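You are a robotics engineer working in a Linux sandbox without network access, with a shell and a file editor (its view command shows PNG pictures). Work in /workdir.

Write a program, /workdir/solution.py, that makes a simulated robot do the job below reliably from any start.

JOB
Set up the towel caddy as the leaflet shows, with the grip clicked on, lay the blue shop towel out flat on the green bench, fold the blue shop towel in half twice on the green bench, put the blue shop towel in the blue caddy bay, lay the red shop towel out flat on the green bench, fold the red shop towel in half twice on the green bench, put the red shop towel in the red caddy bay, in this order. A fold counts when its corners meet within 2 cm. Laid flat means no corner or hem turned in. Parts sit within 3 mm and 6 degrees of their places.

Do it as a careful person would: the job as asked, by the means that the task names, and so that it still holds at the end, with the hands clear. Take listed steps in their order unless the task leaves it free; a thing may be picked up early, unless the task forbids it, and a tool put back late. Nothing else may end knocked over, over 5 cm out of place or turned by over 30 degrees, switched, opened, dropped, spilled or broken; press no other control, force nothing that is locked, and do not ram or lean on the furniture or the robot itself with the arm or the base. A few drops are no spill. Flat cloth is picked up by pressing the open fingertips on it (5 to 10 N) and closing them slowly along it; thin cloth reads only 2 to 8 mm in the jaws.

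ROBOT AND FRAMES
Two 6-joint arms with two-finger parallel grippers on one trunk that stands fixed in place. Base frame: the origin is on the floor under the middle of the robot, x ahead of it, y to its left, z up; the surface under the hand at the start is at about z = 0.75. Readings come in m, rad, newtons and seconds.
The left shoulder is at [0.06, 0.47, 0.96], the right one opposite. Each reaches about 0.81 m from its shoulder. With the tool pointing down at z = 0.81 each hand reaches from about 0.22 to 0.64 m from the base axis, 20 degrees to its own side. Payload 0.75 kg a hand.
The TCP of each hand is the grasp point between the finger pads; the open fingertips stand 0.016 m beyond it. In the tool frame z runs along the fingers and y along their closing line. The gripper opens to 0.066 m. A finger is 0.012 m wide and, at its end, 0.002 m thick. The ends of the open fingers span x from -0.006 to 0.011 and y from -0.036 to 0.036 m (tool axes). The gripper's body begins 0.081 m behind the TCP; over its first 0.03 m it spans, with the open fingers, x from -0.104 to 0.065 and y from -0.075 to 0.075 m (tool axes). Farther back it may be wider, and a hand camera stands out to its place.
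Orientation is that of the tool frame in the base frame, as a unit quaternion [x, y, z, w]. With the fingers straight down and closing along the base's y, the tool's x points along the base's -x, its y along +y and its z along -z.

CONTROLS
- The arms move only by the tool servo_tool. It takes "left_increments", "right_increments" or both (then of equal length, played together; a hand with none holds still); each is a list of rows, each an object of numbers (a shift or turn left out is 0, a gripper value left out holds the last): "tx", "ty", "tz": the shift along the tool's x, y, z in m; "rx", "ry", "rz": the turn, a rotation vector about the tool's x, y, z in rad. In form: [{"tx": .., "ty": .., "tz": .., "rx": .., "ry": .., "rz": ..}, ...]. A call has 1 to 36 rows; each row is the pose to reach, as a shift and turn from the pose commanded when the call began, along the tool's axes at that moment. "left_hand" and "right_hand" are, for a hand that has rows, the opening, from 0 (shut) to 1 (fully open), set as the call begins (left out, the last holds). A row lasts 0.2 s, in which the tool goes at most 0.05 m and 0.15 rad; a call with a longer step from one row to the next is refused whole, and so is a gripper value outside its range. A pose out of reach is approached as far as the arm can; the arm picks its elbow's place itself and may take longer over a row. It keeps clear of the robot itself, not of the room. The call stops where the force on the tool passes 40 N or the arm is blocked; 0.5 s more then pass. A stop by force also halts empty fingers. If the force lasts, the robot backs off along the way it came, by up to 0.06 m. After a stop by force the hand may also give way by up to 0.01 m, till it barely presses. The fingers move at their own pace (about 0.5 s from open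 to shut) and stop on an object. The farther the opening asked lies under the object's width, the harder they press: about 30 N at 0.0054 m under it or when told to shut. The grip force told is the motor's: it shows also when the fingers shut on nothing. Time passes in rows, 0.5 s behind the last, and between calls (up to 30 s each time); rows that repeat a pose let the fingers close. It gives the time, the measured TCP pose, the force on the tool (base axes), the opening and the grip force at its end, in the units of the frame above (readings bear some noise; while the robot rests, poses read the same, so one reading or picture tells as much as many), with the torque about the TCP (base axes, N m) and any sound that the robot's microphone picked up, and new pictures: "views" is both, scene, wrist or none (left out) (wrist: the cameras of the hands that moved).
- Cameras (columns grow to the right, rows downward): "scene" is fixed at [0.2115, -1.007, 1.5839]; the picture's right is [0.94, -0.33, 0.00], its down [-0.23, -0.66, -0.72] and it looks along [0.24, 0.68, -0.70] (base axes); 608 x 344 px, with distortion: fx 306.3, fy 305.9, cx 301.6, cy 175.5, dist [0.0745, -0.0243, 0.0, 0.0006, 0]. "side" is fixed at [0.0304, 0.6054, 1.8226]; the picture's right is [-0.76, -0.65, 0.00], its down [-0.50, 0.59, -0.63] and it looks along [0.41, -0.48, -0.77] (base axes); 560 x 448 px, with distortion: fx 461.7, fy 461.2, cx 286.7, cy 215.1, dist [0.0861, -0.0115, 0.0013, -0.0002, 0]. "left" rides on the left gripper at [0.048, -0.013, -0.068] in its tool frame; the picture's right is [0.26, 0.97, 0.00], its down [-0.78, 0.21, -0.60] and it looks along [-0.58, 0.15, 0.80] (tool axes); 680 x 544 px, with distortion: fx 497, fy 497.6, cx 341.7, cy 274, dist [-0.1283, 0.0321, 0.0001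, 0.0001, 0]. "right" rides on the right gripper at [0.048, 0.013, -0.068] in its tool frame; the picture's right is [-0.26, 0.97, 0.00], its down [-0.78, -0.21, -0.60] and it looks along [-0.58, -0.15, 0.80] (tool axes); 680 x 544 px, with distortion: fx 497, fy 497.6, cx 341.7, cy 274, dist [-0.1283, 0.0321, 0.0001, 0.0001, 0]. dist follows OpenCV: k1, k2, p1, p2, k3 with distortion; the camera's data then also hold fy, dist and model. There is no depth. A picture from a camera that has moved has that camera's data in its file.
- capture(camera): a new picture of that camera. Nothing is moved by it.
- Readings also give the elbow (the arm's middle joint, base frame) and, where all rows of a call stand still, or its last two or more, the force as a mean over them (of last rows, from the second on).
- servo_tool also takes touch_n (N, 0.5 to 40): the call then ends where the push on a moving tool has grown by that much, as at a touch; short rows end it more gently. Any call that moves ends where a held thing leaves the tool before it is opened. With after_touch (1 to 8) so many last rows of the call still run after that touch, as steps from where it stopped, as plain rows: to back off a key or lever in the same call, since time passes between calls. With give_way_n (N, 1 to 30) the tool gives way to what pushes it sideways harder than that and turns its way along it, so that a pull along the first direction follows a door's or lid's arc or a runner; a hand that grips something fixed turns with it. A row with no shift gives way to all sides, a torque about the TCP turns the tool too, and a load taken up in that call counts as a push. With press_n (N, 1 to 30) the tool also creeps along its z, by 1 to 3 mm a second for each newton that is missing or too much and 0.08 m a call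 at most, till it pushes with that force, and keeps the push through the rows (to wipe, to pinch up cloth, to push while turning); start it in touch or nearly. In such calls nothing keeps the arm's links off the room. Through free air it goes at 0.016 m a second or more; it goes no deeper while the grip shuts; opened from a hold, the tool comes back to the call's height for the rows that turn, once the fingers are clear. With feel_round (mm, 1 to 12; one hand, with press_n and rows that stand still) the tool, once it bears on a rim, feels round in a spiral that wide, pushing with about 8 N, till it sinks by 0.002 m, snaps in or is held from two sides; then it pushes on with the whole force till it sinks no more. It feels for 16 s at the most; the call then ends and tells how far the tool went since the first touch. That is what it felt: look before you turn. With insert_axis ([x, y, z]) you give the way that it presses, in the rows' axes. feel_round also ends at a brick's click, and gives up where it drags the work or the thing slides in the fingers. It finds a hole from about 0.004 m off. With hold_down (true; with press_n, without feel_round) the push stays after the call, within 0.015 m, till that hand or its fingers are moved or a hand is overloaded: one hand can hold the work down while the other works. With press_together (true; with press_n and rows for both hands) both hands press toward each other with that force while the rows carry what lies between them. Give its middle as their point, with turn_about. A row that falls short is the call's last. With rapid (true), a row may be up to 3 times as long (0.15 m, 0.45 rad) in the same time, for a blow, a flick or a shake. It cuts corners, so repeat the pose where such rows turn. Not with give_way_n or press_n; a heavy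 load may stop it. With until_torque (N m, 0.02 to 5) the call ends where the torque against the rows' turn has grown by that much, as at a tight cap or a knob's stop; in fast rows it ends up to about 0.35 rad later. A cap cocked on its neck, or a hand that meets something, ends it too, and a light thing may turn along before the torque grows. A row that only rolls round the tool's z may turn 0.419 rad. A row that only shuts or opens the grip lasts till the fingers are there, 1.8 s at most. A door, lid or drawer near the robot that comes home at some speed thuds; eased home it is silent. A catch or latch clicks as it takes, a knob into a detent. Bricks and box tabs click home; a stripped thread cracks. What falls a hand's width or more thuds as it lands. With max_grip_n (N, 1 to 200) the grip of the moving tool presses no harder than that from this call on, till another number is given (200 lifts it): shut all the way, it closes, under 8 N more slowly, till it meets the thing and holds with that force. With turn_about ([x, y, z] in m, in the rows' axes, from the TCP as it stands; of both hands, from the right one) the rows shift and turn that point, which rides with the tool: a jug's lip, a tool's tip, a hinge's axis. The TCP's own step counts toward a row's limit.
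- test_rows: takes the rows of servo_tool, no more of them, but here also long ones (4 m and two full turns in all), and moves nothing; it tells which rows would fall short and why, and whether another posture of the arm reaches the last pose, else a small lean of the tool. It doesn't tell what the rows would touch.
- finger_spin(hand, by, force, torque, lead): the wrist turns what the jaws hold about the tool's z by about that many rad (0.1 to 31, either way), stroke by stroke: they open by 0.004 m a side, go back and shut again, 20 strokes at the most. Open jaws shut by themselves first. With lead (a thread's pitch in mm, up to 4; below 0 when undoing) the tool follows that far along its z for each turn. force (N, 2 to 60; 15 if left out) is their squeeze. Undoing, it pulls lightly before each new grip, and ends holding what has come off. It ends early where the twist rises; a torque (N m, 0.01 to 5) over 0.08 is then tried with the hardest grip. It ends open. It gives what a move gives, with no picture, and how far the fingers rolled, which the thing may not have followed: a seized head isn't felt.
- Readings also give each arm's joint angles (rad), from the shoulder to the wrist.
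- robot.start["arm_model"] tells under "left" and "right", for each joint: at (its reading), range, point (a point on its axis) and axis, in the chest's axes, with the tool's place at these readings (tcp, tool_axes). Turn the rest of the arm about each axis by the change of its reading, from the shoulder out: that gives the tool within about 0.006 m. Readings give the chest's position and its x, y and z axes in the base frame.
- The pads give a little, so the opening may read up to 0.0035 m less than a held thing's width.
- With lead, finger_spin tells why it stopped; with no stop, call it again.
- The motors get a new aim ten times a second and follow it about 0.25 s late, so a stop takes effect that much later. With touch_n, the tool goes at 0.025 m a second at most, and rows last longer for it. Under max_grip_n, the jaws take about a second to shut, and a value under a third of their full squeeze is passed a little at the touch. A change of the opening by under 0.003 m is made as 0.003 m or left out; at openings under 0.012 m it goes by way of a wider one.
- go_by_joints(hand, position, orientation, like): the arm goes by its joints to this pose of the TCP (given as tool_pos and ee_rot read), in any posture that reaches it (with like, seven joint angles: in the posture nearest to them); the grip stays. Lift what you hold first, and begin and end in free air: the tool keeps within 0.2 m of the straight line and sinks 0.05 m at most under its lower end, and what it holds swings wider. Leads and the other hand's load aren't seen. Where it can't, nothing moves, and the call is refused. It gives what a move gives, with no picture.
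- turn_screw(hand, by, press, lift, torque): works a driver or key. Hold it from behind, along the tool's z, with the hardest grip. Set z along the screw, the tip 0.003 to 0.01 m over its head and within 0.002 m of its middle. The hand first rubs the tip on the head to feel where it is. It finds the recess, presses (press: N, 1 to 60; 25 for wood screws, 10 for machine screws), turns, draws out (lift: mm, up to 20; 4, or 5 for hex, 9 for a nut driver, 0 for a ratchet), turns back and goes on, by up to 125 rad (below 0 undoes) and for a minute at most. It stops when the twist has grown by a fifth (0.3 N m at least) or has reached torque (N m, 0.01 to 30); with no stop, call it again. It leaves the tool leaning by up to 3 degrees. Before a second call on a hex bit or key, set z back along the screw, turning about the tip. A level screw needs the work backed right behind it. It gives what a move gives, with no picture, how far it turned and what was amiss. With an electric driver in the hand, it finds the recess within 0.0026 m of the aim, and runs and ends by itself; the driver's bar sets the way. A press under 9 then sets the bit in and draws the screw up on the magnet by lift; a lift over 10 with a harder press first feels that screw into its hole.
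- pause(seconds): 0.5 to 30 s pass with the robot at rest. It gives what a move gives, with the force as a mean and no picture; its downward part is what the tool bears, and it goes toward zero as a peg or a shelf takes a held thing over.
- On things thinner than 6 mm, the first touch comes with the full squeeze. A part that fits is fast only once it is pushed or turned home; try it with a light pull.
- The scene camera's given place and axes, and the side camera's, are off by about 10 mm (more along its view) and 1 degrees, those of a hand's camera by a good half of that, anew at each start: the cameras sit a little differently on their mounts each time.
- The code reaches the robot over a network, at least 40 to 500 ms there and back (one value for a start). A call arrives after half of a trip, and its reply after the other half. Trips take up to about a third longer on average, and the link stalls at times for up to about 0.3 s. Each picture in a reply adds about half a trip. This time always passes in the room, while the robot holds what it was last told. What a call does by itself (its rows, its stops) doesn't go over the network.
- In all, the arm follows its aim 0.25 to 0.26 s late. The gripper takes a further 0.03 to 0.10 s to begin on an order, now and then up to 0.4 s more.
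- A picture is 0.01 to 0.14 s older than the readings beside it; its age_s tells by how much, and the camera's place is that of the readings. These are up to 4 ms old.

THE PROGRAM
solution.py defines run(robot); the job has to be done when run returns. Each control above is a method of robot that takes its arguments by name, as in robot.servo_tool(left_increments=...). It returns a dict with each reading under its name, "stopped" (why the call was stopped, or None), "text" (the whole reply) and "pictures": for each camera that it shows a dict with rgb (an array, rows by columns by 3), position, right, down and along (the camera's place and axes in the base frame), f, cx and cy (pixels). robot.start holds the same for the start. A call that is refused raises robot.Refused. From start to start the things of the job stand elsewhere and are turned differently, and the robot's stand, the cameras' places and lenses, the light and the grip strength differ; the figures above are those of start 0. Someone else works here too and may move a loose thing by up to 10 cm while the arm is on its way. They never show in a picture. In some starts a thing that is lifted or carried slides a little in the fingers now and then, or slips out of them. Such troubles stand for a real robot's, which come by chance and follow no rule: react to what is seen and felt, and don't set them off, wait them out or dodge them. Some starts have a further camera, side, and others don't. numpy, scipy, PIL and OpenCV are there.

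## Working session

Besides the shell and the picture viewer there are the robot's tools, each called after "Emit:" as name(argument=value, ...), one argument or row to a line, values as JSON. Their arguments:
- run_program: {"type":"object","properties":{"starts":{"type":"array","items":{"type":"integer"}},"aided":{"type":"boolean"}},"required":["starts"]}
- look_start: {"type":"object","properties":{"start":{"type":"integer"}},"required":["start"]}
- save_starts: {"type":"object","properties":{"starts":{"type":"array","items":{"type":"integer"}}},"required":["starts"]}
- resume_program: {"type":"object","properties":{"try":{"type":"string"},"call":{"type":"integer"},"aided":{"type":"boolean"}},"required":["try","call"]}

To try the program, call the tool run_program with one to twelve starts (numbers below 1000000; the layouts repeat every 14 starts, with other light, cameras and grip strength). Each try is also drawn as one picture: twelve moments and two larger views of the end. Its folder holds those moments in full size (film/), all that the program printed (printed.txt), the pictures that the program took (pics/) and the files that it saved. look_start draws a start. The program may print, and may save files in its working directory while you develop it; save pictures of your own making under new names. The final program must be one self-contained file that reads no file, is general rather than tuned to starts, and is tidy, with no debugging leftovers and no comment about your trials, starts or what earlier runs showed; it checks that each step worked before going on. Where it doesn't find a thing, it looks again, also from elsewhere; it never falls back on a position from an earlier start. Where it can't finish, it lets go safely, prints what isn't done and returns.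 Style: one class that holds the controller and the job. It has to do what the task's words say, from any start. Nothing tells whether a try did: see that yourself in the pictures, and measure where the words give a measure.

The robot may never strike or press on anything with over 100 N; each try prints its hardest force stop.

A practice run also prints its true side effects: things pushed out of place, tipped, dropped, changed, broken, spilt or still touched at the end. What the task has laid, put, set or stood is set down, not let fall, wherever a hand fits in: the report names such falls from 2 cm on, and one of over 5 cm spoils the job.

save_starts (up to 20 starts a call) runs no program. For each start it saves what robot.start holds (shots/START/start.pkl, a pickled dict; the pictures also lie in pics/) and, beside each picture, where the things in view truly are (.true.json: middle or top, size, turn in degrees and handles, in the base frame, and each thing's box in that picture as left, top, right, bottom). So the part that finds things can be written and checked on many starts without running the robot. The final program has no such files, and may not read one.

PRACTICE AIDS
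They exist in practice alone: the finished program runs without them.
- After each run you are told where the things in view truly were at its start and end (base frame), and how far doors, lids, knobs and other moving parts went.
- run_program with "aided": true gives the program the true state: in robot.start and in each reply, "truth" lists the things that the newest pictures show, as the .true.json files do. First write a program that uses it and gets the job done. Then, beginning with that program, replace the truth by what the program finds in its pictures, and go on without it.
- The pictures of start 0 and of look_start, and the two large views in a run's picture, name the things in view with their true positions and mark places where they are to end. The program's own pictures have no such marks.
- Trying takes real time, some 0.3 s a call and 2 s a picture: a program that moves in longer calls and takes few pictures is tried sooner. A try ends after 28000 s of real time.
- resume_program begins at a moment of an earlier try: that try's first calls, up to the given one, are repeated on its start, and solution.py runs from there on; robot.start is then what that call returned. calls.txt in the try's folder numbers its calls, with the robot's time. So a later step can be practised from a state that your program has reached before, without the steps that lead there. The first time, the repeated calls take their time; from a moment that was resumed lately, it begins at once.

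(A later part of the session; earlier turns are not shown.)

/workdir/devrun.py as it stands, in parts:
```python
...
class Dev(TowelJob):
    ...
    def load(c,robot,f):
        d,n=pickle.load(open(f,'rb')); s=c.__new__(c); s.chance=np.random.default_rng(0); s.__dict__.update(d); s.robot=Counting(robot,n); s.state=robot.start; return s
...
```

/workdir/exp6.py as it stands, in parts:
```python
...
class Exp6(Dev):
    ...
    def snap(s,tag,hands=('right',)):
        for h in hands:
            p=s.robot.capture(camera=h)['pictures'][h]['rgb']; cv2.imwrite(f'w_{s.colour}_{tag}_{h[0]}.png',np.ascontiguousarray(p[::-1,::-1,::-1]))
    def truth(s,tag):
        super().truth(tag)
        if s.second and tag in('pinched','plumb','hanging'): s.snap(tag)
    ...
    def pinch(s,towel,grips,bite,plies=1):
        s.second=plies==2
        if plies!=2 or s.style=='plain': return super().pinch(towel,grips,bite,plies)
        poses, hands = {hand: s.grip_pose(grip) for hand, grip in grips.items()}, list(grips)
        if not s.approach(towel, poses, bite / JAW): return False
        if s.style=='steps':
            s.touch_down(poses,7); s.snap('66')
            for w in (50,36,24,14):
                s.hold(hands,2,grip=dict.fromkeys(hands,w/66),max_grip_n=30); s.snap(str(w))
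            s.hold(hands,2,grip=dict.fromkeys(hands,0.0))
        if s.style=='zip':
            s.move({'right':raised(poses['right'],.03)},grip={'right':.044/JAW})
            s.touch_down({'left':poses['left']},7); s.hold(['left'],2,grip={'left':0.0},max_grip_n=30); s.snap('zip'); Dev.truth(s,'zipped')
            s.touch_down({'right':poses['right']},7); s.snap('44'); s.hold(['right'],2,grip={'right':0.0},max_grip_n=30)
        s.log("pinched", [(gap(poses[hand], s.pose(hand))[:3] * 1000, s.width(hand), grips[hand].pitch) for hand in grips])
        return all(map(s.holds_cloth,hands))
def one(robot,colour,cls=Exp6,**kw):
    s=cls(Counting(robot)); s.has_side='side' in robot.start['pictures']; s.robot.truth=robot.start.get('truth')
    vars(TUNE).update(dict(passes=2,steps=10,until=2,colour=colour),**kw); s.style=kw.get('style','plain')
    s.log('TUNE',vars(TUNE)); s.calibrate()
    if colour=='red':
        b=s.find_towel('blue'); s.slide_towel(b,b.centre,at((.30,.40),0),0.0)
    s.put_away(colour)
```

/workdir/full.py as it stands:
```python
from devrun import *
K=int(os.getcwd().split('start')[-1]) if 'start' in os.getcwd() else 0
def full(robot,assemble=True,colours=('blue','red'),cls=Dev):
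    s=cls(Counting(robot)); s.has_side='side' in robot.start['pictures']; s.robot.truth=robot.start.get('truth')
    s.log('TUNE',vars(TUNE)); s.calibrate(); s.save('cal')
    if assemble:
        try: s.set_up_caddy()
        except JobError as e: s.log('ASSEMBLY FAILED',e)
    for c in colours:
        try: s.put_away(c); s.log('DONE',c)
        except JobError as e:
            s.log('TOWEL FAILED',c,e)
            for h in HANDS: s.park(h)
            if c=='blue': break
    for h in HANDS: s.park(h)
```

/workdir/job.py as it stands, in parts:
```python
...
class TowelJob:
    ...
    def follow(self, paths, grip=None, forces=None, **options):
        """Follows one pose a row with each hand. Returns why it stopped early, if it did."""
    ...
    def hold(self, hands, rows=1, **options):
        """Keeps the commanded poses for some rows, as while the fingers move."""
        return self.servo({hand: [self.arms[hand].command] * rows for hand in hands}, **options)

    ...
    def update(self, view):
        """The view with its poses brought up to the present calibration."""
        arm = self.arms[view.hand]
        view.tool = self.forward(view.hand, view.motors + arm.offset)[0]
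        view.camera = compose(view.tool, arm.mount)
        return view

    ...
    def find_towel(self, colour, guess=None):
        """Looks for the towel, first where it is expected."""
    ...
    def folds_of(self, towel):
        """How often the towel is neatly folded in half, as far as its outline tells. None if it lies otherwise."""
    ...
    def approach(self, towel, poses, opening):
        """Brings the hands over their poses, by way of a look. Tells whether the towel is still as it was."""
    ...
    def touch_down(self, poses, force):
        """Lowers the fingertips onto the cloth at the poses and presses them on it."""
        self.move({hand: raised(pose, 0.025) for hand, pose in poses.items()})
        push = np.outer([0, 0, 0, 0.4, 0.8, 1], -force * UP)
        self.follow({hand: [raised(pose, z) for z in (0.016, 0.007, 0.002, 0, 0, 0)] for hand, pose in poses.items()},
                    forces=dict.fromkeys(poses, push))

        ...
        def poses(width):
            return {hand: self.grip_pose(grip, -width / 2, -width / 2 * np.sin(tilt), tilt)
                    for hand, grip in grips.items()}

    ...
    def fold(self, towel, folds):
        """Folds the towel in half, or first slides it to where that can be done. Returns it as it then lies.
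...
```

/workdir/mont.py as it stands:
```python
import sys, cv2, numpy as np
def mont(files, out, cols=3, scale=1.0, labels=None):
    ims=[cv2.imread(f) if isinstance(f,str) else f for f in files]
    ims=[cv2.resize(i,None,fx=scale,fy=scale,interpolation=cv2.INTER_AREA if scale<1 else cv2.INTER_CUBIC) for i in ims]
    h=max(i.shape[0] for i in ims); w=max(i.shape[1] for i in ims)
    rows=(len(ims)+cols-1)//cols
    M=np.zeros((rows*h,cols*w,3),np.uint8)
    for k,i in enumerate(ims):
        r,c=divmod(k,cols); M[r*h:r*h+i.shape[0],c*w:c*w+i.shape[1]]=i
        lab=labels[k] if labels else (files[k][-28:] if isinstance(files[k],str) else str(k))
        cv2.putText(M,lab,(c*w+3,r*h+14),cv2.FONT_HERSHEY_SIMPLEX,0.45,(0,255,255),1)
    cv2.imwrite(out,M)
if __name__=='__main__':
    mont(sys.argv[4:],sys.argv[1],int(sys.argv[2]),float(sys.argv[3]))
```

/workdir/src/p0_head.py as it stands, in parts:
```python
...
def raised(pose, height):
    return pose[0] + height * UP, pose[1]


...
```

Emit:
run_program(
  starts=[101,102,103,104,105,106,107,108,109,110,111,112],
  aided=true,
)

```text
start 101: the program ran to its end; ended at 530 s after 342 calls; force stops 0; side effects: none; picture: runs/063_start101/film.png
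truly, at the start (base frame, m): towel caddy middle [0.408, -0.375, 0.772], turned -91.0 degrees; caddy divider middle [0.598, -0.376, 0.792], turned -91.0 degrees; blue name clip middle [0.27, -0.373, 0.776], turned -91.0 degrees; red name clip middle [0.366, -0.374, 0.776], turned -91.0 degrees; divider grip middle [0.458, -0.375, 0.769], turned -91.0 degrees; blue shop towel middle [0.297, 0.231, 0.768], its own corners [[0.32, 0.31, 0.751], [0.263, 0.245, 0.751], [0.245, 0.111, 0.751], [0.38, 0.222, 0.751]], 24% lying open; green bench top [0.52, -0.05, 0.75], turned -90.0 degrees; blue caddy bay top [0.308, -0.374, 0.756], turned -91.0 degrees; red shop towel middle [0.499, 0.257, 0.767], its own corners [[0.396, 0.22, 0.752], [0.456, 0.223, 0.751], [0.594, 0.3, 0.751], [0.478, 0.359, 0.751]], 28% lying open; red caddy bay top [0.502, -0.376, 0.756], turned -91.0 degrees; towel caddy leaflet middle [0.735, -0.35, 0.883], turned -91.0 degrees
truly, at the end (base frame, m): towel caddy middle [0.408, -0.375, 0.772], turned -91.0 degrees; caddy divider middle [0.598, -0.376, 0.792], turned -91.0 degrees; blue name clip middle [0.27, -0.373, 0.776], turned -91.0 degrees; red name clip middle [0.366, -0.374, 0.776], turned -91.0 degrees; divider grip middle [0.458, -0.375, 0.769], turned -91.0 degrees; blue shop towel middle [0.296, 0.417, 0.761], its own corners [[0.316, 0.499, 0.751], [0.262, 0.432, 0.751], [0.244, 0.298, 0.751], [0.392, 0.396, 0.751]], 27% lying open; green bench top [0.52, -0.05, 0.75], turned -90.0 degrees; blue caddy bay top [0.308, -0.374, 0.756], turned -91.0 degrees; red shop towel middle [0.47, -0.017, 0.754], its own corners [[0.39, -0.068, 0.751], [0.389, -0.064, 0.752], [0.398, -0.068, 0.77], [0.406, -0.077, 0.751]], 27% lying open;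 red caddy bay top [0.502, -0.376, 0.756], turned -91.0 degrees; mug middle [0.39, -0.77, 0.972], turned -120.0 degrees; mug middle [0.57, -0.75, 0.972], turned -160.0 degrees

start 102: the program ran to its end; ended at 414 s after 263 calls; force stops 1, the hardest at 40 N; side effects: none; picture: runs/063_start102/film.png
truly, at the start (base frame, m): towel caddy middle [0.429, -0.403, 0.772], turned -94.0 degrees; caddy divider middle [0.618, -0.418, 0.792], turned -94.0 degrees; blue name clip middle [0.291, -0.393, 0.776], turned -94.0 degrees; red name clip middle [0.387, -0.4, 0.776], turned -94.0 degrees; divider grip middle [0.479, -0.407, 0.769], turned -94.0 degrees; blue shop towel middle [0.297, 0.231, 0.768], its own corners [[0.32, 0.31, 0.751], [0.263, 0.245, 0.751], [0.245, 0.111, 0.751], [0.38, 0.222, 0.751]], 24% lying open; green bench top [0.52, -0.05, 0.75], turned -90.0 degrees; blue caddy bay top [0.329, -0.396, 0.756], turned -94.0 degrees; red shop towel middle [0.499, 0.257, 0.767], its own corners [[0.396, 0.22, 0.752], [0.456, 0.223, 0.751], [0.594, 0.3, 0.751], [0.478, 0.359, 0.751]], 28% lying open; red caddy bay top [0.522, -0.411, 0.756], turned -94.0 degrees; towel caddy leaflet middle [0.759, -0.38, 0.883], turned -90.0 degrees; mug middle [0.39, -0.77, 0.972], turned -120.0 degrees; mug middle [0.57, -0.75, 0.972], turned -160.0 degrees
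truly, at the end (base frame, m): towel caddy middle [0.429, -0.403, 0.772], turned -94.0 degrees; caddy divider middle [0.618, -0.418, 0.792], turned -94.0 degrees; blue name clip middle [0.291, -0.393, 0.776], turned -94.0 degrees; red name clip middle [0.387, -0.4, 0.776], turned -94.0 degrees; divider grip middle [0.479, -0.407, 0.769], turned -94.0 degrees; blue shop towel middle [0.48, -0.013, 0.755], its own corners [[0.412, -0.08, 0.754], [0.411, -0.072, 0.754], [0.408, -0.071, 0.761], [0.42, -0.081, 0.753]], 25% lying open; green bench top [0.52, -0.05, 0.75], turned -90.0 degrees; blue caddy bay top [0.329, -0.396, 0.756], turned -94.0 degrees; red shop towel middle [0.499, 0.257, 0.767], its own corners [[0.396, 0.22, 0.752], [0.456, 0.223, 0.751], [0.594, 0.3, 0.751], [0.478, 0.359, 0.751]], 28% lying open; red caddy bay top [0.522, -0.411, 0.756], turned -94.0 degrees; mug middle [0.39, -0.77, 0.972], turned -120.0 degrees; mug middle [0.57, -0.75, 0.972], turned -160.0 degrees

start 103: the program ran to its end; ended at 418 s after 277 calls; force stops 0; side effects: none; picture: runs/063_start103/film.png
truly, at the start (base frame, m): towel caddy middle [0.402, -0.376, 0.772], turned -94.0 degrees; caddy divider middle [0.591, -0.388, 0.792], turned -94.0 degrees; blue name clip middle [0.264, -0.368, 0.776], turned -94.0 degrees; red name clip middle [0.36, -0.374, 0.776], turned -94.0 degrees; divider grip middle [0.452, -0.38, 0.769], turned -94.0 degrees; blue shop towel middle [0.297, 0.231, 0.768], its own corners [[0.32, 0.31, 0.751], [0.263, 0.245, 0.751], [0.245, 0.111, 0.751], [0.38, 0.222, 0.751]], 24% lying open; green bench top [0.52, -0.05, 0.75], turned -90.0 degrees; blue caddy bay top [0.302, -0.37, 0.756], turned -94.0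 degrees; red shop towel middle [0.499, 0.257, 0.767], its own corners [[0.396, 0.22, 0.752], [0.456, 0.223, 0.751], [0.594, 0.3, 0.751], [0.478, 0.359, 0.751]], 28% lying open; red caddy bay top [0.495, -0.382, 0.756], turned -94.0 degrees
truly, at the end (base frame, m): towel caddy middle [0.402, -0.376, 0.772], turned -94.0 degrees; caddy divider middle [0.591, -0.388, 0.792], turned -94.0 degrees; blue name clip middle [0.264, -0.368, 0.776], turned -94.0 degrees; red name clip middle [0.36, -0.374, 0.776], turned -94.0 degrees; divider grip middle [0.452, -0.38, 0.769], turned -94.0 degrees; blue shop towel middle [0.3, 0.421, 0.761], its own corners [[0.319, 0.5, 0.751], [0.266, 0.434, 0.751], [0.249, 0.304, 0.751], [0.389, 0.408, 0.751]], 26% lying open; green bench top [0.52, -0.05, 0.75], turned -90.0 degrees; blue caddy bay top [0.302, -0.37, 0.756], turned -94.0 degrees; red shop towel middle [0.486, -0.014, 0.755], its own corners [[0.414, -0.075, 0.753], [0.413, -0.068, 0.754], [0.415, -0.069, 0.767], [0.435, -0.064, 0.751]], 26% lying open; red caddy bay top [0.495, -0.382, 0.756], turned -94.0 degrees; mug middle [0.39, -0.77, 0.972], turned -120.0 degrees; mug middle [0.57, -0.75, 0.972], turned -160.0 degrees

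start 104: the program ran to its end; ended at 458 s after 313 calls; force stops 1, the hardest at 40 N; side effects: none; picture: runs/063_start104/film.png
truly, at the start (base frame, m): towel caddy middle [0.406, -0.399, 0.772], turned -89.0 degrees; caddy divider middle [0.596, -0.397, 0.792], turned -89.0 degrees; blue name clip middle [0.268, -0.401, 0.776], turned -89.0 degrees; red name clip middle [0.364, -0.4, 0.776], turned -89.0 degrees; divider grip middle [0.456, -0.399, 0.769], turned -89.0 degrees; blue shop towel middle [0.296, 0.231, 0.768], its own corners [[0.32, 0.31, 0.751], [0.263, 0.245, 0.751], [0.245, 0.111, 0.751], [0.38, 0.222, 0.751]], 24% lying open; green bench top [0.52, -0.05, 0.75], turned -90.0 degrees; blue caddy bay top [0.306, -0.4, 0.756], turned -89.0 degrees; red shop towel middle [0.499, 0.257, 0.767], its own corners [[0.396, 0.221, 0.752], [0.456, 0.223, 0.751], [0.594, 0.3, 0.751], [0.478, 0.359, 0.751]], 28% lying open; red caddy bay top [0.5, -0.398, 0.756], turned -89.0 degrees; towel caddy leaflet middle [0.739, -0.415, 0.883], turned -91.0 degrees
truly, at the end (base frame, m): towel caddy middle [0.406, -0.399, 0.772], turned -89.0 degrees; caddy divider middle [0.596, -0.397, 0.792], turned -89.0 degrees; blue name clip middle [0.268, -0.401, 0.776], turned -89.0 degrees; red name clip middle [0.364, -0.4, 0.776], turned -89.0 degrees; divider grip middle [0.456, -0.399, 0.769], turned -89.0 degrees; blue shop towel middle [0.479, -0.021, 0.756], its own corners [[0.411, -0.085, 0.759], [0.433, -0.095, 0.751], [0.416, -0.093, 0.751], [0.418, -0.089, 0.756]], 25% lying open; green bench top [0.52, -0.05, 0.75], turned -90.0 degrees; blue caddy bay top [0.306, -0.4, 0.756], turned -89.0 degrees; red shop towel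 middle [0.499, 0.257, 0.767], its own corners [[0.396, 0.221, 0.752], [0.456, 0.223, 0.751], [0.594, 0.3, 0.751], [0.478, 0.359, 0.751]], 28% lying open; red caddy bay top [0.5, -0.398, 0.756], turned -89.0 degrees; mug middle [0.39, -0.77, 0.972], turned -120.0 degrees

start 105: the program ran to its end; ended at 562 s after 326 calls; force stops 0; side effects: none; picture: runs/063_start105/film.png
truly, at the start (base frame, m): towel caddy middle [0.422, -0.408, 0.772], turned -100.0 degrees; caddy divider middle [0.61, -0.44, 0.792], turned -100.0 degrees; blue name clip middle [0.286, -0.384, 0.776], turned -100.0 degrees; red name clip middle [0.381, -0.4, 0.776], turned -100.0 degrees; divider grip middle [0.472, -0.416, 0.769], turned -100.0 degrees; blue shop towel middle [0.297, 0.231, 0.768], its own corners [[0.32, 0.31, 0.751], [0.263, 0.245, 0.751], [0.245, 0.111, 0.751], [0.38, 0.222, 0.751]], 24% lying open; green bench top [0.52, -0.05, 0.75], turned -90.0 degrees; blue caddy bay top [0.324, -0.391, 0.756], turned -100.0 degrees; red shop towel middle [0.499, 0.257, 0.767], its own corners [[0.396, 0.22, 0.752], [0.456, 0.223, 0.751], [0.594, 0.3, 0.751], [0.478, 0.359, 0.751]], 28% lying open; red caddy bay top [0.515, -0.424, 0.756], turned -100.0 degrees
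truly, at the end (base frame, m): towel caddy middle [0.422, -0.408, 0.772], turned -100.0 degrees; caddy divider middle [0.61, -0.44, 0.792], turned -100.0 degrees; blue name clip middle [0.286, -0.384, 0.776], turned -100.0 degrees; red name clip middle [0.381, -0.4, 0.776], turned -100.0 degrees; divider grip middle [0.472, -0.416, 0.769], turned -100.0 degrees; blue shop towel middle [0.295, 0.423, 0.761], its own corners [[0.316, 0.503, 0.751], [0.261, 0.438, 0.752], [0.243, 0.305, 0.751], [0.386, 0.404, 0.751]], 26% lying open; green bench top [0.52, -0.05, 0.75], turned -90.0 degrees; blue caddy bay top [0.324, -0.391, 0.756], turned -100.0 degrees; red shop towel middle [0.473, -0.007, 0.756], its own corners [[0.386, -0.05, 0.751], [0.406, -0.071, 0.752], [0.409, -0.072, 0.765], [0.413, -0.07, 0.751]], 27% lying open; red caddy bay top [0.515, -0.424, 0.756], turned -100.0 degrees; mug middle [0.39, -0.77, 0.972], turned -120.0 degrees; mug middle [0.57, -0.75, 0.972], turned -160.0 degrees
FAILED see log

start 106: the program ran to its end; ended at 416 s after 271 calls; force stops 1, the hardest at 40 N; side effects: none; picture: runs/063_start106/film.png
truly, at the start (base frame, m): towel caddy middle [0.422, -0.39, 0.772], turned -95.0 degrees; caddy divider middle [0.611, -0.407, 0.792], turned -95.0 degrees; blue name clip middle [0.285, -0.377, 0.776], turned -95.0 degrees; red name clip middle [0.38, -0.386, 0.776], turned -95.0 degrees; divider grip middle [0.472, -0.394, 0.769], turned -95.0 degrees; blue shop towel middle [0.296, 0.231, 0.768], its own corners [[0.32, 0.31, 0.751], [0.263, 0.245, 0.751], [0.245, 0.111, 0.751], [0.38, 0.222, 0.751]], 24% lying open; blue caddy bay top [0.323, -0.381, 0.756], turned -95.0 degrees; red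 shop towel middle [0.499, 0.257, 0.767], its own corners [[0.396, 0.221, 0.752], [0.456, 0.223, 0.751], [0.594, 0.3, 0.751], [0.478, 0.359, 0.751]], 28% lying open; red caddy bay top [0.516, -0.398, 0.756], turned -95.0 degrees; towel caddy leaflet middle [0.759, -0.38, 0.883], turned -90.0 degrees; mug middle [0.39, -0.77, 0.972], turned -120.0 degrees
truly, at the end (base frame, m): towel caddy middle [0.422, -0.39, 0.772], turned -95.0 degrees; caddy divider middle [0.611, -0.407, 0.792], turned -95.0 degrees; blue name clip middle [0.285, -0.377, 0.776], turned -95.0 degrees; red name clip middle [0.38, -0.386, 0.776], turned -95.0 degrees; divider grip middle [0.472, -0.394, 0.769], turned -95.0 degrees; blue shop towel middle [0.48, -0.011, 0.754], its own corners [[0.404, -0.066, 0.754], [0.4, -0.06, 0.754], [0.408, -0.069, 0.762], [0.411, -0.066, 0.752]], 26% lying open; green bench top [0.52, -0.05, 0.75], turned -90.0 degrees; blue caddy bay top [0.323, -0.381, 0.756], turned -95.0 degrees; red shop towel middle [0.499, 0.257, 0.767], its own corners [[0.396, 0.221, 0.752], [0.456, 0.223, 0.751], [0.594, 0.3, 0.751], [0.478, 0.359, 0.751]], 28% lying open; red caddy bay top [0.516, -0.398, 0.756], turned -95.0 degrees; mug middle [0.39, -0.77, 0.972], turned -120.0 degrees; mug middle [0.57, -0.75, 0.972], turned -160.0 degrees

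start 107: the program ran to its end; ended at 483 s after 323 calls; force stops 0; side effects: none; picture: runs/063_start107/film.png
truly, at the start (base frame, m): towel caddy middle [0.417, -0.402, 0.772], turned -100.0 degrees; caddy divider middle [0.604, -0.435, 0.792], turned -100.0 degrees; blue name clip middle [0.281, -0.378, 0.776], turned -100.0 degrees; red name clip middle [0.375, -0.395, 0.776], turned -100.0 degrees; divider grip middle [0.466, -0.411, 0.769], turned -100.0 degrees; blue shop towel middle [0.297, 0.231, 0.768], its own corners [[0.32, 0.31, 0.751], [0.263, 0.245, 0.751], [0.245, 0.111, 0.751], [0.38, 0.222, 0.751]], 24% lying open; green bench top [0.52, -0.05, 0.75], turned -90.0 degrees; blue caddy bay top [0.318, -0.385, 0.756], turned -100.0 degrees; red shop towel middle [0.499, 0.257, 0.767], its own corners [[0.396, 0.22, 0.752], [0.456, 0.223, 0.751], [0.594, 0.3, 0.751], [0.478, 0.359, 0.751]], 28% lying open; red caddy bay top [0.509, -0.418, 0.756], turned -100.0 degrees
truly, at the end (base frame, m): towel caddy middle [0.417, -0.402, 0.772], turned -100.0 degrees; caddy divider middle [0.604, -0.435, 0.792], turned -100.0 degrees; blue name clip middle [0.281, -0.378, 0.776], turned -100.0 degrees; red name clip middle [0.375, -0.395, 0.776], turned -100.0 degrees; divider grip middle [0.466, -0.411, 0.769], turned -100.0 degrees; blue shop towel middle [0.303, 0.419, 0.761], its own corners [[0.323, 0.497, 0.751], [0.269, 0.434, 0.752], [0.247, 0.303, 0.751], [0.398, 0.395, 0.751]], 27% lying open; green bench top [0.52, -0.05, 0.75], turned -90.0 degrees; blue caddy bay top [0.318, -0.385, 0.756], turned -100.0 degrees; red shop towel middle [0.475, -0.016, 0.754], its own corners [[0.394, -0.064, 0.751], [0.394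, -0.067, 0.752], [0.408, -0.078, 0.768], [0.415, -0.077, 0.753]], 27% lying open; red caddy bay top [0.509, -0.418, 0.756], turned -100.0 degrees; mug middle [0.39, -0.77, 0.972], turned -120.0 degrees; mug middle [0.57, -0.75, 0.972], turned -160.0 degrees

start 108: the program ran to its end; ended at 491 s after 296 calls; force stops 0; side effects: none; picture: runs/063_start108/film.png
truly, at the start (base frame, m): towel caddy middle [0.414, -0.405, 0.772], turned -104.0 degrees; caddy divider middle [0.599, -0.45, 0.792], turned -104.0 degrees; blue name clip middle [0.28, -0.373, 0.776], turned -104.0 degrees; red name clip middle [0.374, -0.396, 0.776], turned -104.0 degrees; divider grip middle [0.463, -0.417, 0.769], turned -104.0 degrees; blue shop towel middle [0.297, 0.231, 0.768], its own corners [[0.32, 0.31, 0.751], [0.263, 0.245, 0.751], [0.245, 0.111, 0.751], [0.38, 0.222, 0.751]], 24% lying open; green bench top [0.52, -0.05, 0.75], turned -90.0 degrees; blue caddy bay top [0.317, -0.382, 0.756], turned -104.0 degrees; red shop towel middle [0.499, 0.257, 0.767], its own corners [[0.396, 0.22, 0.752], [0.456, 0.223, 0.751], [0.594, 0.3, 0.751], [0.478, 0.359, 0.751]], 28% lying open; red caddy bay top [0.506, -0.427, 0.756], turned -104.0 degrees
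truly, at the end (base frame, m): towel caddy middle [0.414, -0.405, 0.772], turned -104.0 degrees; caddy divider middle [0.599, -0.45, 0.792], turned -104.0 degrees; blue name clip middle [0.28, -0.373, 0.776], turned -104.0 degrees; red name clip middle [0.374, -0.396, 0.776], turned -104.0 degrees; divider grip middle [0.463, -0.417, 0.769], turned -104.0 degrees; blue shop towel middle [0.479, -0.012, 0.755], its own corners [[0.408, -0.073, 0.751], [0.406, -0.068, 0.752], [0.405, -0.068, 0.755], [0.419, -0.075, 0.751]], 25% lying open; green bench top [0.52, -0.05, 0.75], turned -90.0 degrees; blue caddy bay top [0.317, -0.382, 0.756], turned -104.0 degrees; red shop towel middle [0.499, 0.257, 0.767], its own corners [[0.396, 0.22, 0.752], [0.456, 0.223, 0.751], [0.594, 0.3, 0.751], [0.478, 0.359, 0.751]], 28% lying open; red caddy bay top [0.506, -0.427, 0.756], turned -104.0 degrees; mug middle [0.39, -0.77, 0.972], turned -120.0 degrees; mug middle [0.57, -0.75, 0.972], turned -160.0 degrees

start 109: the program ran to its end; ended at 471 s after 314 calls; force stops 0; side effects: none; picture: runs/063_start109/film.png
truly, at the start (base frame, m): towel caddy middle [0.396, -0.402, 0.772], turned -87.0 degrees; caddy divider middle [0.586, -0.394, 0.792], turned -87.0 degrees; blue name clip middle [0.258, -0.408, 0.776], turned -87.0 degrees; red name clip middle [0.354, -0.404, 0.776], turned -87.0 degrees; divider grip middle [0.446, -0.4, 0.769], turned -87.0 degrees; blue shop towel middle [0.297, 0.231, 0.768], its own corners [[0.32, 0.31, 0.751], [0.263, 0.245, 0.751], [0.245, 0.111, 0.751], [0.38, 0.222, 0.751]], 24% lying open; green bench top [0.52, -0.05, 0.75], turned -90.0 degrees; blue caddy bay top [0.296, -0.406, 0.756], turned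 -87.0 degrees; red shop towel middle [0.499, 0.257, 0.767], its own corners [[0.396, 0.22, 0.752], [0.456, 0.223, 0.751], [0.594, 0.3, 0.751], [0.478, 0.359, 0.751]], 28% lying open; red caddy bay top [0.49, -0.398, 0.756], turned -87.0 degrees
truly, at the end (base frame, m): towel caddy middle [0.396, -0.402, 0.772], turned -87.0 degrees; caddy divider middle [0.586, -0.394, 0.792], turned -87.0 degrees; blue name clip middle [0.258, -0.408, 0.776], turned -87.0 degrees; red name clip middle [0.354, -0.404, 0.776], turned -87.0 degrees; divider grip middle [0.446, -0.4, 0.769], turned -87.0 degrees; blue shop towel middle [0.303, 0.417, 0.761], its own corners [[0.323, 0.498, 0.751], [0.271, 0.432, 0.751], [0.252, 0.297, 0.751], [0.395, 0.397, 0.751]], 26% lying open; green bench top [0.52, -0.05, 0.75], turned -90.0 degrees; blue caddy bay top [0.296, -0.406, 0.756], turned -87.0 degrees; red shop towel middle [0.478, -0.023, 0.755], its own corners [[0.411, -0.088, 0.752], [0.409, -0.083, 0.753], [0.409, -0.083, 0.764], [0.418, -0.088, 0.751]], 25% lying open; red caddy bay top [0.49, -0.398, 0.756], turned -87.0 degrees; mug middle [0.39, -0.77, 0.972], turned -120.0 degrees; mug middle [0.57, -0.75, 0.972], turned -160.0 degrees

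start 110: the program ran to its end; ended at 459 s after 271 calls; force stops 0; side effects: none; picture: runs/063_start110/film.png
truly, at the start (base frame, m): towel caddy middle [0.406, -0.404, 0.772], turned -95.0 degrees; caddy divider middle [0.595, -0.419, 0.792], turned -95.0 degrees; blue name clip middle [0.268, -0.393, 0.776], turned -95.0 degrees; red name clip middle [0.364, -0.401, 0.776], turned -95.0 degrees; divider grip middle [0.456, -0.408, 0.769], turned -95.0 degrees; blue shop towel middle [0.297, 0.231, 0.768], its own corners [[0.32, 0.31, 0.751], [0.263, 0.245, 0.751], [0.245, 0.111, 0.751], [0.38, 0.222, 0.751]], 24% lying open; green bench top [0.52, -0.05, 0.75], turned -90.0 degrees; blue caddy bay top [0.306, -0.396, 0.756], turned -95.0 degrees; red shop towel middle [0.499, 0.257, 0.767], its own corners [[0.396, 0.22, 0.752], [0.456, 0.223, 0.751], [0.594, 0.3, 0.751], [0.478, 0.359, 0.751]], 28% lying open; red caddy bay top [0.499, -0.412, 0.756], turned -95.0 degrees
truly, at the end (base frame, m): towel caddy middle [0.406, -0.404, 0.772], turned -95.0 degrees; caddy divider middle [0.595, -0.419, 0.792], turned -95.0 degrees; blue name clip middle [0.268, -0.393, 0.776], turned -95.0 degrees; red name clip middle [0.364, -0.401, 0.776], turned -95.0 degrees; divider grip middle [0.456, -0.408, 0.769], turned -95.0 degrees; blue shop towel middle [0.48, -0.023, 0.756], its own corners [[0.412, -0.086, 0.752], [0.407, -0.082, 0.752], [0.436, -0.101, 0.761], [0.424, -0.088, 0.751]], 25% lying open; green bench top [0.52, -0.05, 0.75], turned -90.0 degrees; blue caddy bay top [0.306, -0.396, 0.756], turned -95.0 degrees; red shop towel middle [0.499, 0.257, 0.767], its own corners [[0.396, 0.22, 0.752], [0.456, 0.223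, 0.751], [0.594, 0.3, 0.751], [0.478, 0.359, 0.751]], 28% lying open; red caddy bay top [0.499, -0.412, 0.756], turned -95.0 degrees; mug middle [0.39, -0.77, 0.972], turned -120.0 degrees; mug middle [0.57, -0.75, 0.972], turned -160.0 degrees

start 111: the program ran to its end; ended at 644 s after 403 calls; force stops 0; side effects: none; picture: runs/063_start111/film.png
truly, at the start (base frame, m): towel caddy middle [0.405, -0.38, 0.772], turned -97.0 degrees; caddy divider middle [0.594, -0.403, 0.792], turned -97.0 degrees; blue name clip middle [0.268, -0.363, 0.776], turned -97.0 degrees; red name clip middle [0.363, -0.374, 0.776], turned -97.0 degrees; divider grip middle [0.455, -0.386, 0.769], turned -97.0 degrees; blue shop towel middle [0.297, 0.231, 0.768], its own corners [[0.32, 0.31, 0.751], [0.263, 0.245, 0.751], [0.245, 0.111, 0.751], [0.38, 0.222, 0.751]], 24% lying open; green bench top [0.52, -0.05, 0.75], turned -90.0 degrees; blue caddy bay top [0.306, -0.367, 0.756], turned -97.0 degrees; red shop towel middle [0.499, 0.257, 0.767], its own corners [[0.396, 0.22, 0.752], [0.456, 0.223, 0.751], [0.594, 0.3, 0.751], [0.478, 0.359, 0.751]], 28% lying open; red caddy bay top [0.498, -0.391, 0.756], turned -97.0 degrees; towel caddy leaflet middle [0.746, -0.374, 0.883], turned -91.0 degrees
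truly, at the end (base frame, m): towel caddy middle [0.405, -0.38, 0.772], turned -97.0 degrees; caddy divider middle [0.594, -0.403, 0.792], turned -97.0 degrees; blue name clip middle [0.268, -0.363, 0.776], turned -97.0 degrees; red name clip middle [0.363, -0.374, 0.776], turned -97.0 degrees; divider grip middle [0.455, -0.386, 0.769], turned -97.0 degrees; blue shop towel middle [0.301, 0.418, 0.761], its own corners [[0.322, 0.498, 0.751], [0.267, 0.434, 0.752], [0.248, 0.299, 0.751], [0.393, 0.397, 0.751]], 26% lying open; green bench top [0.52, -0.05, 0.75], turned -90.0 degrees; blue caddy bay top [0.306, -0.367, 0.756], turned -97.0 degrees; red shop towel middle [0.471, -0.022, 0.755], its own corners [[0.411, -0.101, 0.752], [0.407, -0.08, 0.753], [0.407, -0.082, 0.764], [0.418, -0.1, 0.751]], 27% lying open; red caddy bay top [0.498, -0.391, 0.756], turned -97.0 degrees; mug middle [0.39, -0.77, 0.972], turned -120.0 degrees; mug middle [0.57, -0.75, 0.972], turned -160.0 degrees
FAILED see log

start 112: the program ran to its end; ended at 404 s after 266 calls; force stops 0; side effects: none; picture: runs/063_start112/film.png
truly, at the start (base frame, m): towel caddy middle [0.418, -0.388, 0.772], turned -86.0 degrees; caddy divider middle [0.607, -0.373, 0.792], turned -86.0 degrees; blue name clip middle [0.28, -0.398, 0.776], turned -86.0 degrees; red name clip middle [0.376, -0.391, 0.776], turned -86.0 degrees; divider grip middle [0.467, -0.384, 0.769], turned -86.0 degrees; blue shop towel middle [0.296, 0.231, 0.768], its own corners [[0.32, 0.31, 0.751], [0.263, 0.245, 0.751], [0.245, 0.111, 0.751], [0.38, 0.222, 0.751]], 24% lying open; green bench top [0.52, -0.05, 0.75], turned -90.0 degrees; blue caddy bay top [0.318, -0.395,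 0.756], turned -86.0 degrees; red shop towel middle [0.499, 0.257, 0.767], its own corners [[0.396, 0.221, 0.752], [0.456, 0.223, 0.751], [0.594, 0.3, 0.751], [0.478, 0.359, 0.751]], 28% lying open; red caddy bay top [0.511, -0.381, 0.756], turned -86.0 degrees; towel caddy leaflet middle [0.759, -0.38, 0.883], turned -90.0 degrees; mug middle [0.39, -0.77, 0.972], turned -120.0 degrees
truly, at the end (base frame, m): towel caddy middle [0.418, -0.388, 0.772], turned -86.0 degrees; caddy divider middle [0.607, -0.373, 0.792], turned -86.0 degrees; blue name clip middle [0.28, -0.398, 0.776], turned -86.0 degrees; red name clip middle [0.376, -0.391, 0.776], turned -86.0 degrees; divider grip middle [0.467, -0.384, 0.769], turned -86.0 degrees; blue shop towel middle [0.47, -0.012, 0.755], its own corners [[0.383, -0.058, 0.752], [0.411, -0.08, 0.751], [0.4, -0.071, 0.759], [0.406, -0.066, 0.751]], 27% lying open; green bench top [0.52, -0.05, 0.75], turned -90.0 degrees; blue caddy bay top [0.318, -0.395, 0.756], turned -86.0 degrees; red shop towel middle [0.499, 0.257, 0.767], its own corners [[0.396, 0.221, 0.752], [0.456, 0.223, 0.751], [0.594, 0.3, 0.751], [0.478, 0.359, 0.751]], 28% lying open; red caddy bay top [0.511, -0.381, 0.756], turned -86.0 degrees; mug middle [0.39, -0.77, 0.972], turned -120.0 degrees; mug middle [0.57, -0.75, 0.972], turned -160.0 degrees
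```

```bash
cd /workdir; python3 an5.py 063 style colour | paste - - | cut -c1-260; python3 an6.py 063 | cut -c1-200
```

```text
== 063_start101 style=zip colour=red	 rN:.27 rN:.34 r0:.97 r0:.0 |F1 hang[-4,-1] gap[16,13] z16 [27,18]>1 r1 |F2 hang[-20,-19,-10] x[16,17,8] y[9,13,9] z[1,1,2,20] MAX 22 [33,33]>2
== 063_start102 style=plain colour=blue	 bN:.23 !40 N b0:.92 b0:.99 |F1 hang[-3,0] gap[7,6] z7 [23,20]>1 b1 |F2 hang[-4,-5,-3] x[8,9,12] y[1,9,10] z[3,4,4,11] MAX 18 [31,41]>2
== 063_start103 style=plain colour=red	 rN:.27 r0:.97 r0:.98 |F1 hang[-5,2] gap[17,10] z17 [24,28]>1 r1 |F2 hang[-10,-9,-3] x[21,22,20] y[-11,-4,-5] z[1,3,4,17] MAX 26 [32,44]>2
== 063_start104 style=steps colour=blue	 bN:.23 bN:.27 !40 N bN:.90 b0:.95 b0:.98 |F1 hang[-1,2] gap[2,7] z11 [19,19]>1 b1 |F2 hang[-15,-13,-10] x[17,15,22] y[2,6,10] z[1,1,6,9] MAX 25 [35,35]>2
== 063_start105 style=steps colour=red	 rN:.27 r0:.98 r0:.0 |F1 hang[-1,2] gap[6,9] z10 [20,17]>1 r1 !Traceback
== 063_start106 style=zip colour=blue	 bN:.23 !40 N b0:.93 b0:.98 |F1 hang[-4,-2] gap[5,6] z7 [23,23]>1 b1 |F2 hang[-4,-2,5] x[7,11,3] y[0,6,-3] z[2,4,4,12] MAX 14 [34,36]>2
== 063_start107 style=zip colour=red	 rN:.27 r0:.97 r0:.99 |F1 hang[1,1] gap[4,9] z10 [22,27]>1 r1 |F2 hang[-18,-18,-3] x[21,21,7] y[13,10,-1] z[3,1,2,18] MAX 26 [35,35]>2
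== 063_start108 style=plain colour=blue	 bN:.23 !left the tool !left the tool !lost early bN:.30 bN:.42 b0:.91 b0:.99 |F1 hang[-1,-1] gap[4,3] z6 [25,25]>1 b1 |F2 hang[-2,-3,-1] x[11,13,14] y[2,7,7] z[1,1,2,5] MAX 16 [32,43]>2
== 063_start109 style=plain colour=red	 rN:.27 r0:.97 r0:.99 |F1 hang[0,3] gap[7,7] z7 [19,26]>1 r1 |F2 hang[-1,-3,0] x[7,9,9] y[0,5,5] z[1,2,3,14] MAX 17 [32,45]>2
== 063_start110 style=steps colour=blue	 bN:.23 b0:.93 b0:.98 |F1 hang[-4,-1] gap[5,7] z8 [26,25]>1 b1 |F2 hang[-3,-1,29] x[12,17,-12] y[2,6,-13] z[1,2,2,11] MAX 36 [33,39]>2
== 063_start111 style=steps colour=red	 rN:.27 r0:.96 r0:.0 |F1 hang[-5,4] gap[17,6] z16 [23,20]>1 r1 !Traceback
== 063_start112 style=zip colour=blue	 bN:.23 b0:.93 b0:.98 |F1 hang[-3,0] gap[4,4] z5 [24,24]>1 b1 |F2 hang[-17,9,3] x[23,-5,6] y[8,-14,-5] z[1,2,1,9] MAX 36 [36,29]>2
101 z [16,1,1,12] top-bot before turn [-4,1] strip x-mid [132,136,-138,-137] y [8,4,-8,-4] drawn in [-22,-16,18,20] plumb z [32,12,13,22] end [16,17,8] [9,13,9]
102 z [6,1,1,7] top-bot before turn [1,0] strip x-mid [137,138,-138,-138] y [6,1,-3,-4] drawn in [-30,-30,29,29] plumb z [36,32,31,33] end [8,9,12] [1,9,10]
103 z [16,1,1,11] top-bot before turn [-3,1] strip x-mid [138,142,-132,-131] y [10,6,-9,-8] drawn in [-30,-30,29,29] plumb z [38,28,29,35] end [21,22,20] [-11,-4,-5]
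104 z [12,5,3,5] top-bot before turn [-2,1] strip x-mid [98,100,-158,-157] y [-47,-49,48,48] drawn in [-25,-21,28,27] plumb z [45,30,32,35] end [17,15,22] [2,6,10]
105 z [5,2,1,10] top-bot before turn [-2,1] strip x-mid [137,139,-137,-137] y [12,7,-10,-8] drawn in [-27,-27,31,32] plumb z [35,15,29,34] end [27,7,4] [20,-1,-2]
106 z [3,1,1,8] top-bot before turn [-1,-1] strip x-mid [145,146,-130,-131] y [8,6,-6,-8] drawn in [-12,-11,16,16] plumb z [16,12,14,21] end [7,11,3] [0,6,-3]
107 z [5,1,1,10] top-bot before turn [-1,0] strip x-mid [135,137,-137,-137] y [3,3,-4,-2] drawn in [-29,-20,22,27] plumb z [34,16,16,31] end [21,21,7] [13,10,-1]
108 z [6,3,1,2] top-bot before turn [0,-2] strip x-mid [139,139,-136,-137] y [6,4,-6,-4] drawn in [-30,-29,30,29] plumb z [31,29,28,30] end [11,13,14] [2,7,7]
109 z [7,1,1,6] top-bot before turn [-2,-1] strip x-mid [139,141,-134,-135] y [8,5,-8,-5] drawn in [-29,-30,30,31] plumb z [35,34,32,35] end [7,9,9] [0,5,5]
110 z [3,1,1,8] top-bot before turn [2,1] strip x-mid [142,141,-135,-134] y [12,8,-10,-10] drawn in [-26,-26,37,48] plumb z [30,27,29,59] end [12,17,-12] [2,6,-13]
111 z [16,1,1,7] top-bot before turn [-3,-1] strip x-mid [136,140,-134,-135] y [8,2,-6,-6] drawn in [-26,-26,31,32] plumb z [38,33,30,35] end [7,11,11] [-1,20,18]
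112 z [3,1,1,5] top-bot before turn [0,-1] strip x-mid [140,141,-135,-136] y [8,4,-6,-6] drawn in [-19,-18,24,20] plumb z [20,3,29,23] end [23,-5,6] [8,-14,-5]
```

```bash
cd /workdir; tail -5 runs/063_start105/log.txt | cut -c1-200; cat > wm.py <<'E'
# wm.py RUN starts tags [crop]
import sys,glob,cv2,numpy as np
from mont import mont
run,starts,tags=sys.argv[1],sys.argv[2].split(','),sys.argv[3].split(','); F=[];L=[]
x0,x1,y0,y1=map(int,sys.argv[4].split(',')) if len(sys.argv)>4 else (0,680,0,544)
for k in starts:
    for t in tags:
        f=glob.glob(f'runs/{run}_start{k}/w_*_{t}_r.png'); im=cv2.imread(f[0]) if f else np.zeros((544,680,3),np.uint8)
        im=im[y0:y1,x0:x1].astype(float); g=im.max(2); im=np.clip(255*(im/np.percentile(g,97))**.9,0,255).astype(np.uint8)
        F.append(im); L.append(k+' '+t)
cols=int(sys.argv[5]) if len(sys.argv)>5 else len(tags)
mont(F,'v/a.png',cols,min(1.5,1560/cols/(x1-x0)),L)
E
python3 wm.py 063 104,105,110 66,50,36,24,14,pinched,plumb,hanging 0,680,0,544 4
```

```text
    s.put_away(colour)
    ~~~~~~~~~~^^^^^^^^
  File "/workdir/job.py", line 1741, in put_away
    raise JobError(f"the {colour} towel is not folded and stowed")
job.JobError: the red towel is not folded and stowed
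```

View /workdir/v/a.png

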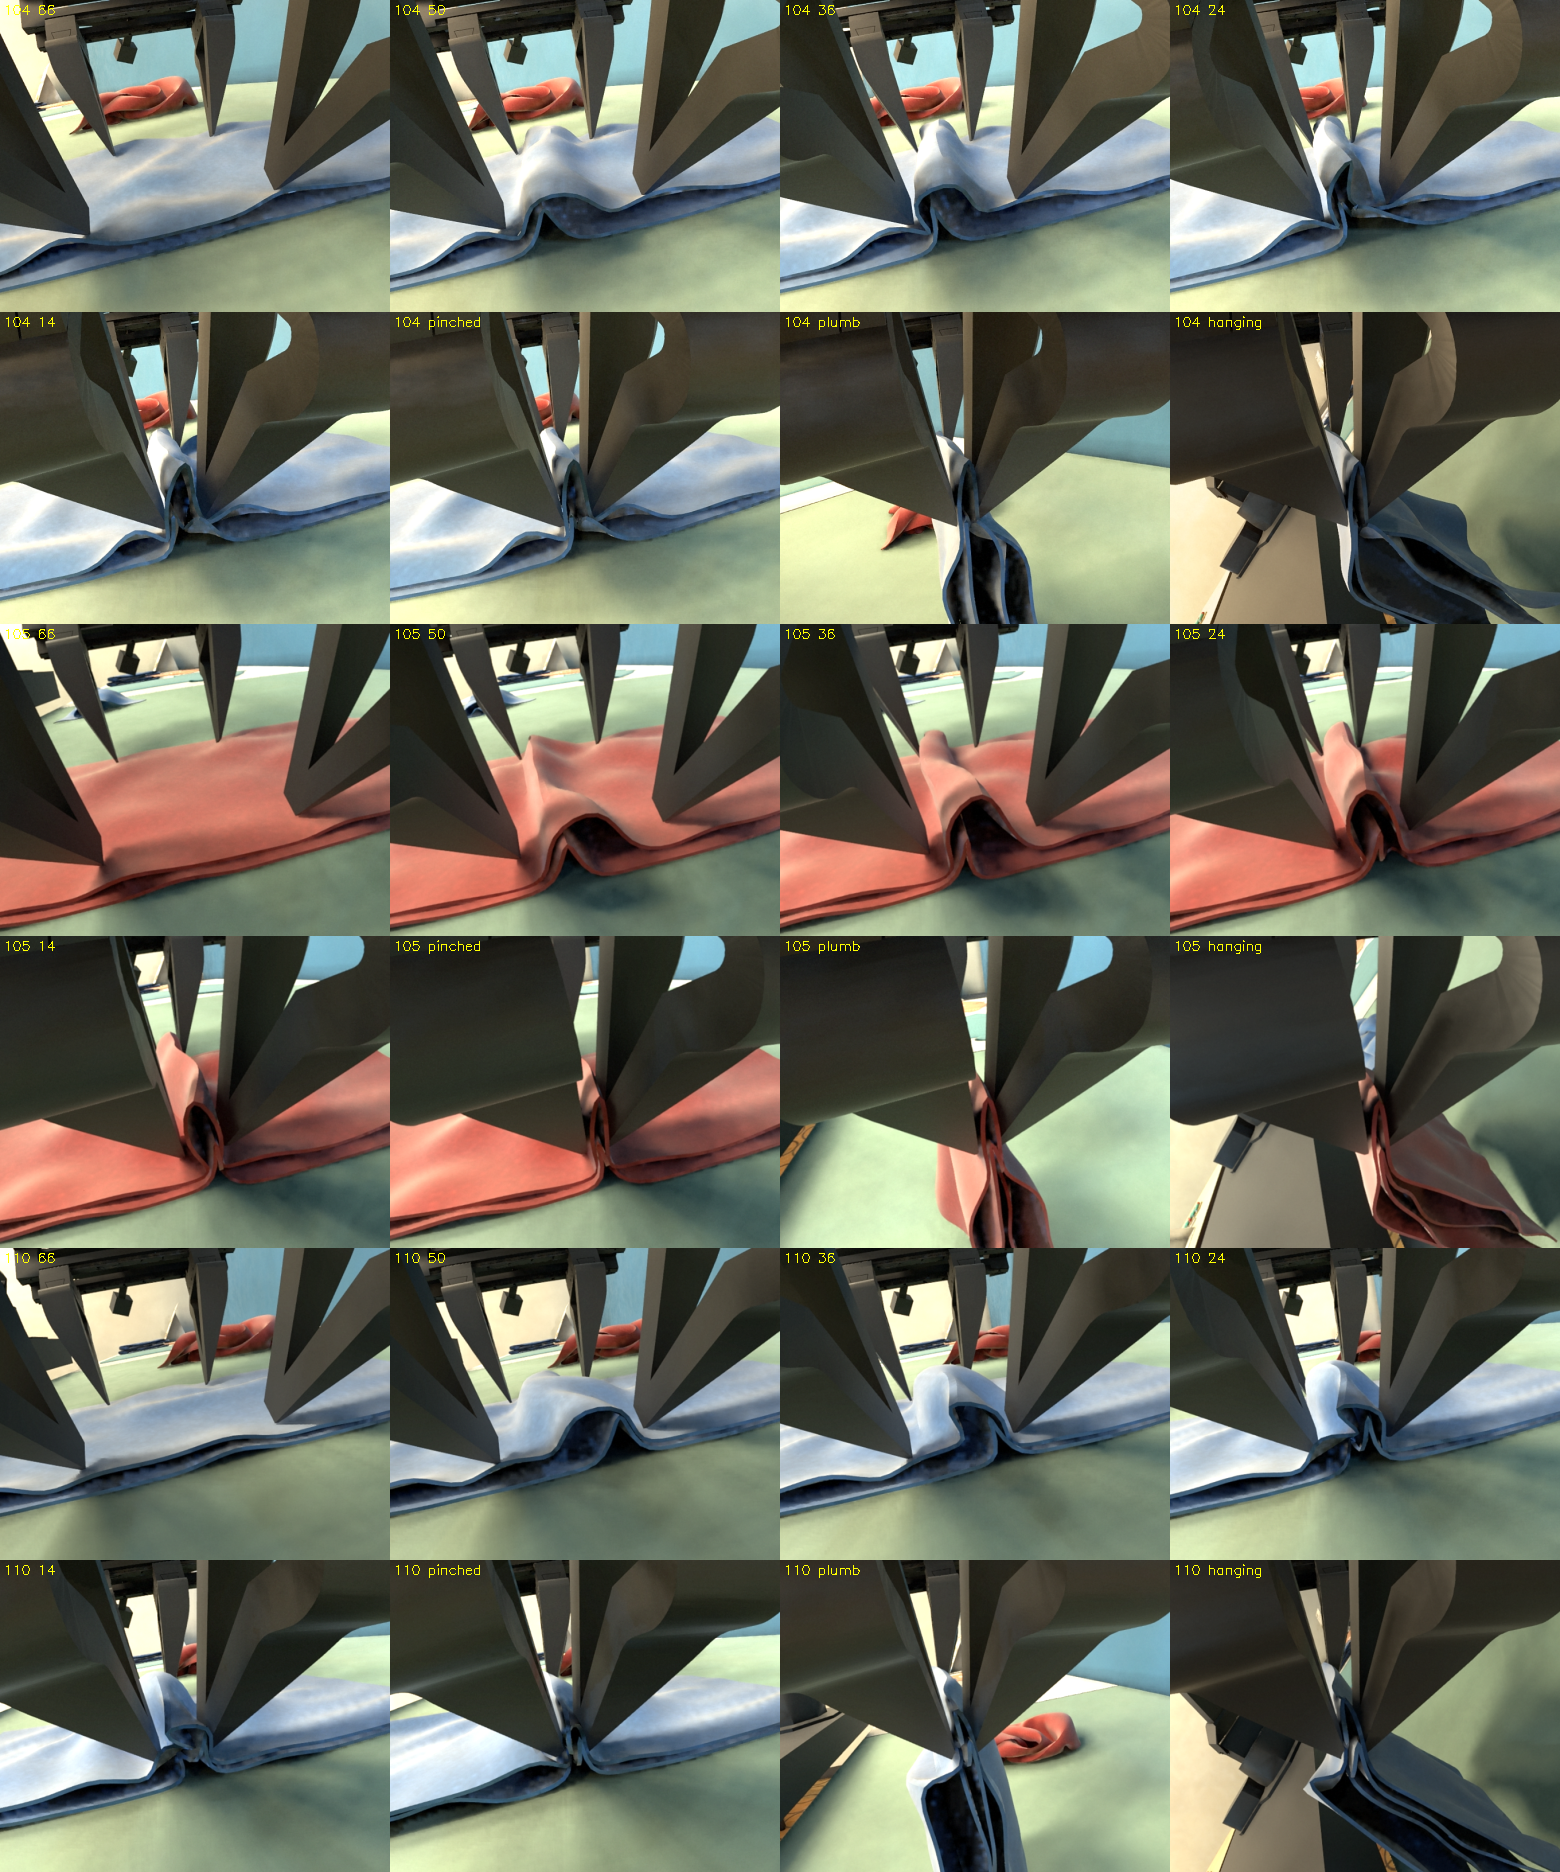

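```bash
cd /workdir; for k in 110 105 104 103 101 107 112 111; do grep "STATE" runs/063_start$k/log.txt | grep " 1$" | tail -1 | sed "s/^/$k /"; done; python3 - <<'E'
s=open('exp6.py').read()
s=s.replace("""        s.log("pinched", [(gap""","""        if s.style=='two':
            for k,(w0,w1,F) in enumerate(s.stages):
                if k:
                    s.follow({h:[raised(poses[h],z) for z in (0,.002,.004)] for h in hands})
                    s.hold(hands,2,grip=dict.fromkeys(hands,w0/66))
                    s.follow({h:[raised(poses[h],z) for z in (.002,0,0,0)] for h in hands},forces=dict.fromkeys(hands,np.outer([0,.4,.8,1],-F*UP)))
                else: s.touch_down(poses,F)
                s.snap(f'a{k}'); s.hold(hands,2,grip=dict.fromkeys(hands,w1/66),max_grip_n=30)
                if w1: s.snap(f'b{k}'); Dev.truth(s,'gathered')
        s.log("pinched", [(gap""")
s=s.replace("        if not s.approach(towel, poses, bite / JAW): return False","        if not s.approach(towel, poses, s.stages[0][0]/66 if s.style=='two' else bite / JAW): return False")
s+='''
def again(robot,f,**kw):
    s=Exp6.load(robot,'/workdir/runs/'+f+'.pkl'); s.has_side=any('side' in x for x in os.listdir('/workdir/runs/'+f.split('/')[0]+'/pics'))
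    vars(s).update(kw); s.log('TUNE',dict(vars(TUNE),**kw)); c=s.colour
    t=s.find_towel(c,WORK); t=s.find_towel(c,WORK) if 0 else t; s.log('STATE',c,1); t=s.fold(t,1); s.log('STATE',c,s.folds_of(t)); return s
'''
s=s.replace("s.style=kw.get('style','plain')","s.style=kw.get('style','plain'); s.stages=kw.get('stages')")
open('exp6.py','w').write(s)
s=open('an6.py').read().replace("B=S[-2]","B=S[-2] if len(S)>1 else A"); open('an6.py','w').write(s)
E
```

```text
110 [232 402s] STATE blue 1
105 [287 498s] STATE red 1
104 [274 407s] STATE blue 1
103 [247 378s] STATE red 1
101 [305 473s] STATE red 1
107 [286 433s] STATE red 1
112 [229 352s] STATE blue 1
111 [364 591s] STATE red 1
```

```bash
cd /workdir; cat > solution.py <<'E'
import sys; sys.path.insert(0,'/workdir')
from exp6 import *
@guarded
def run(robot):
    again(robot,'063_start110/blue_232',style='two',stages=[(40,14,7),(54,0,7)])
E
```

```text
(no output)
```

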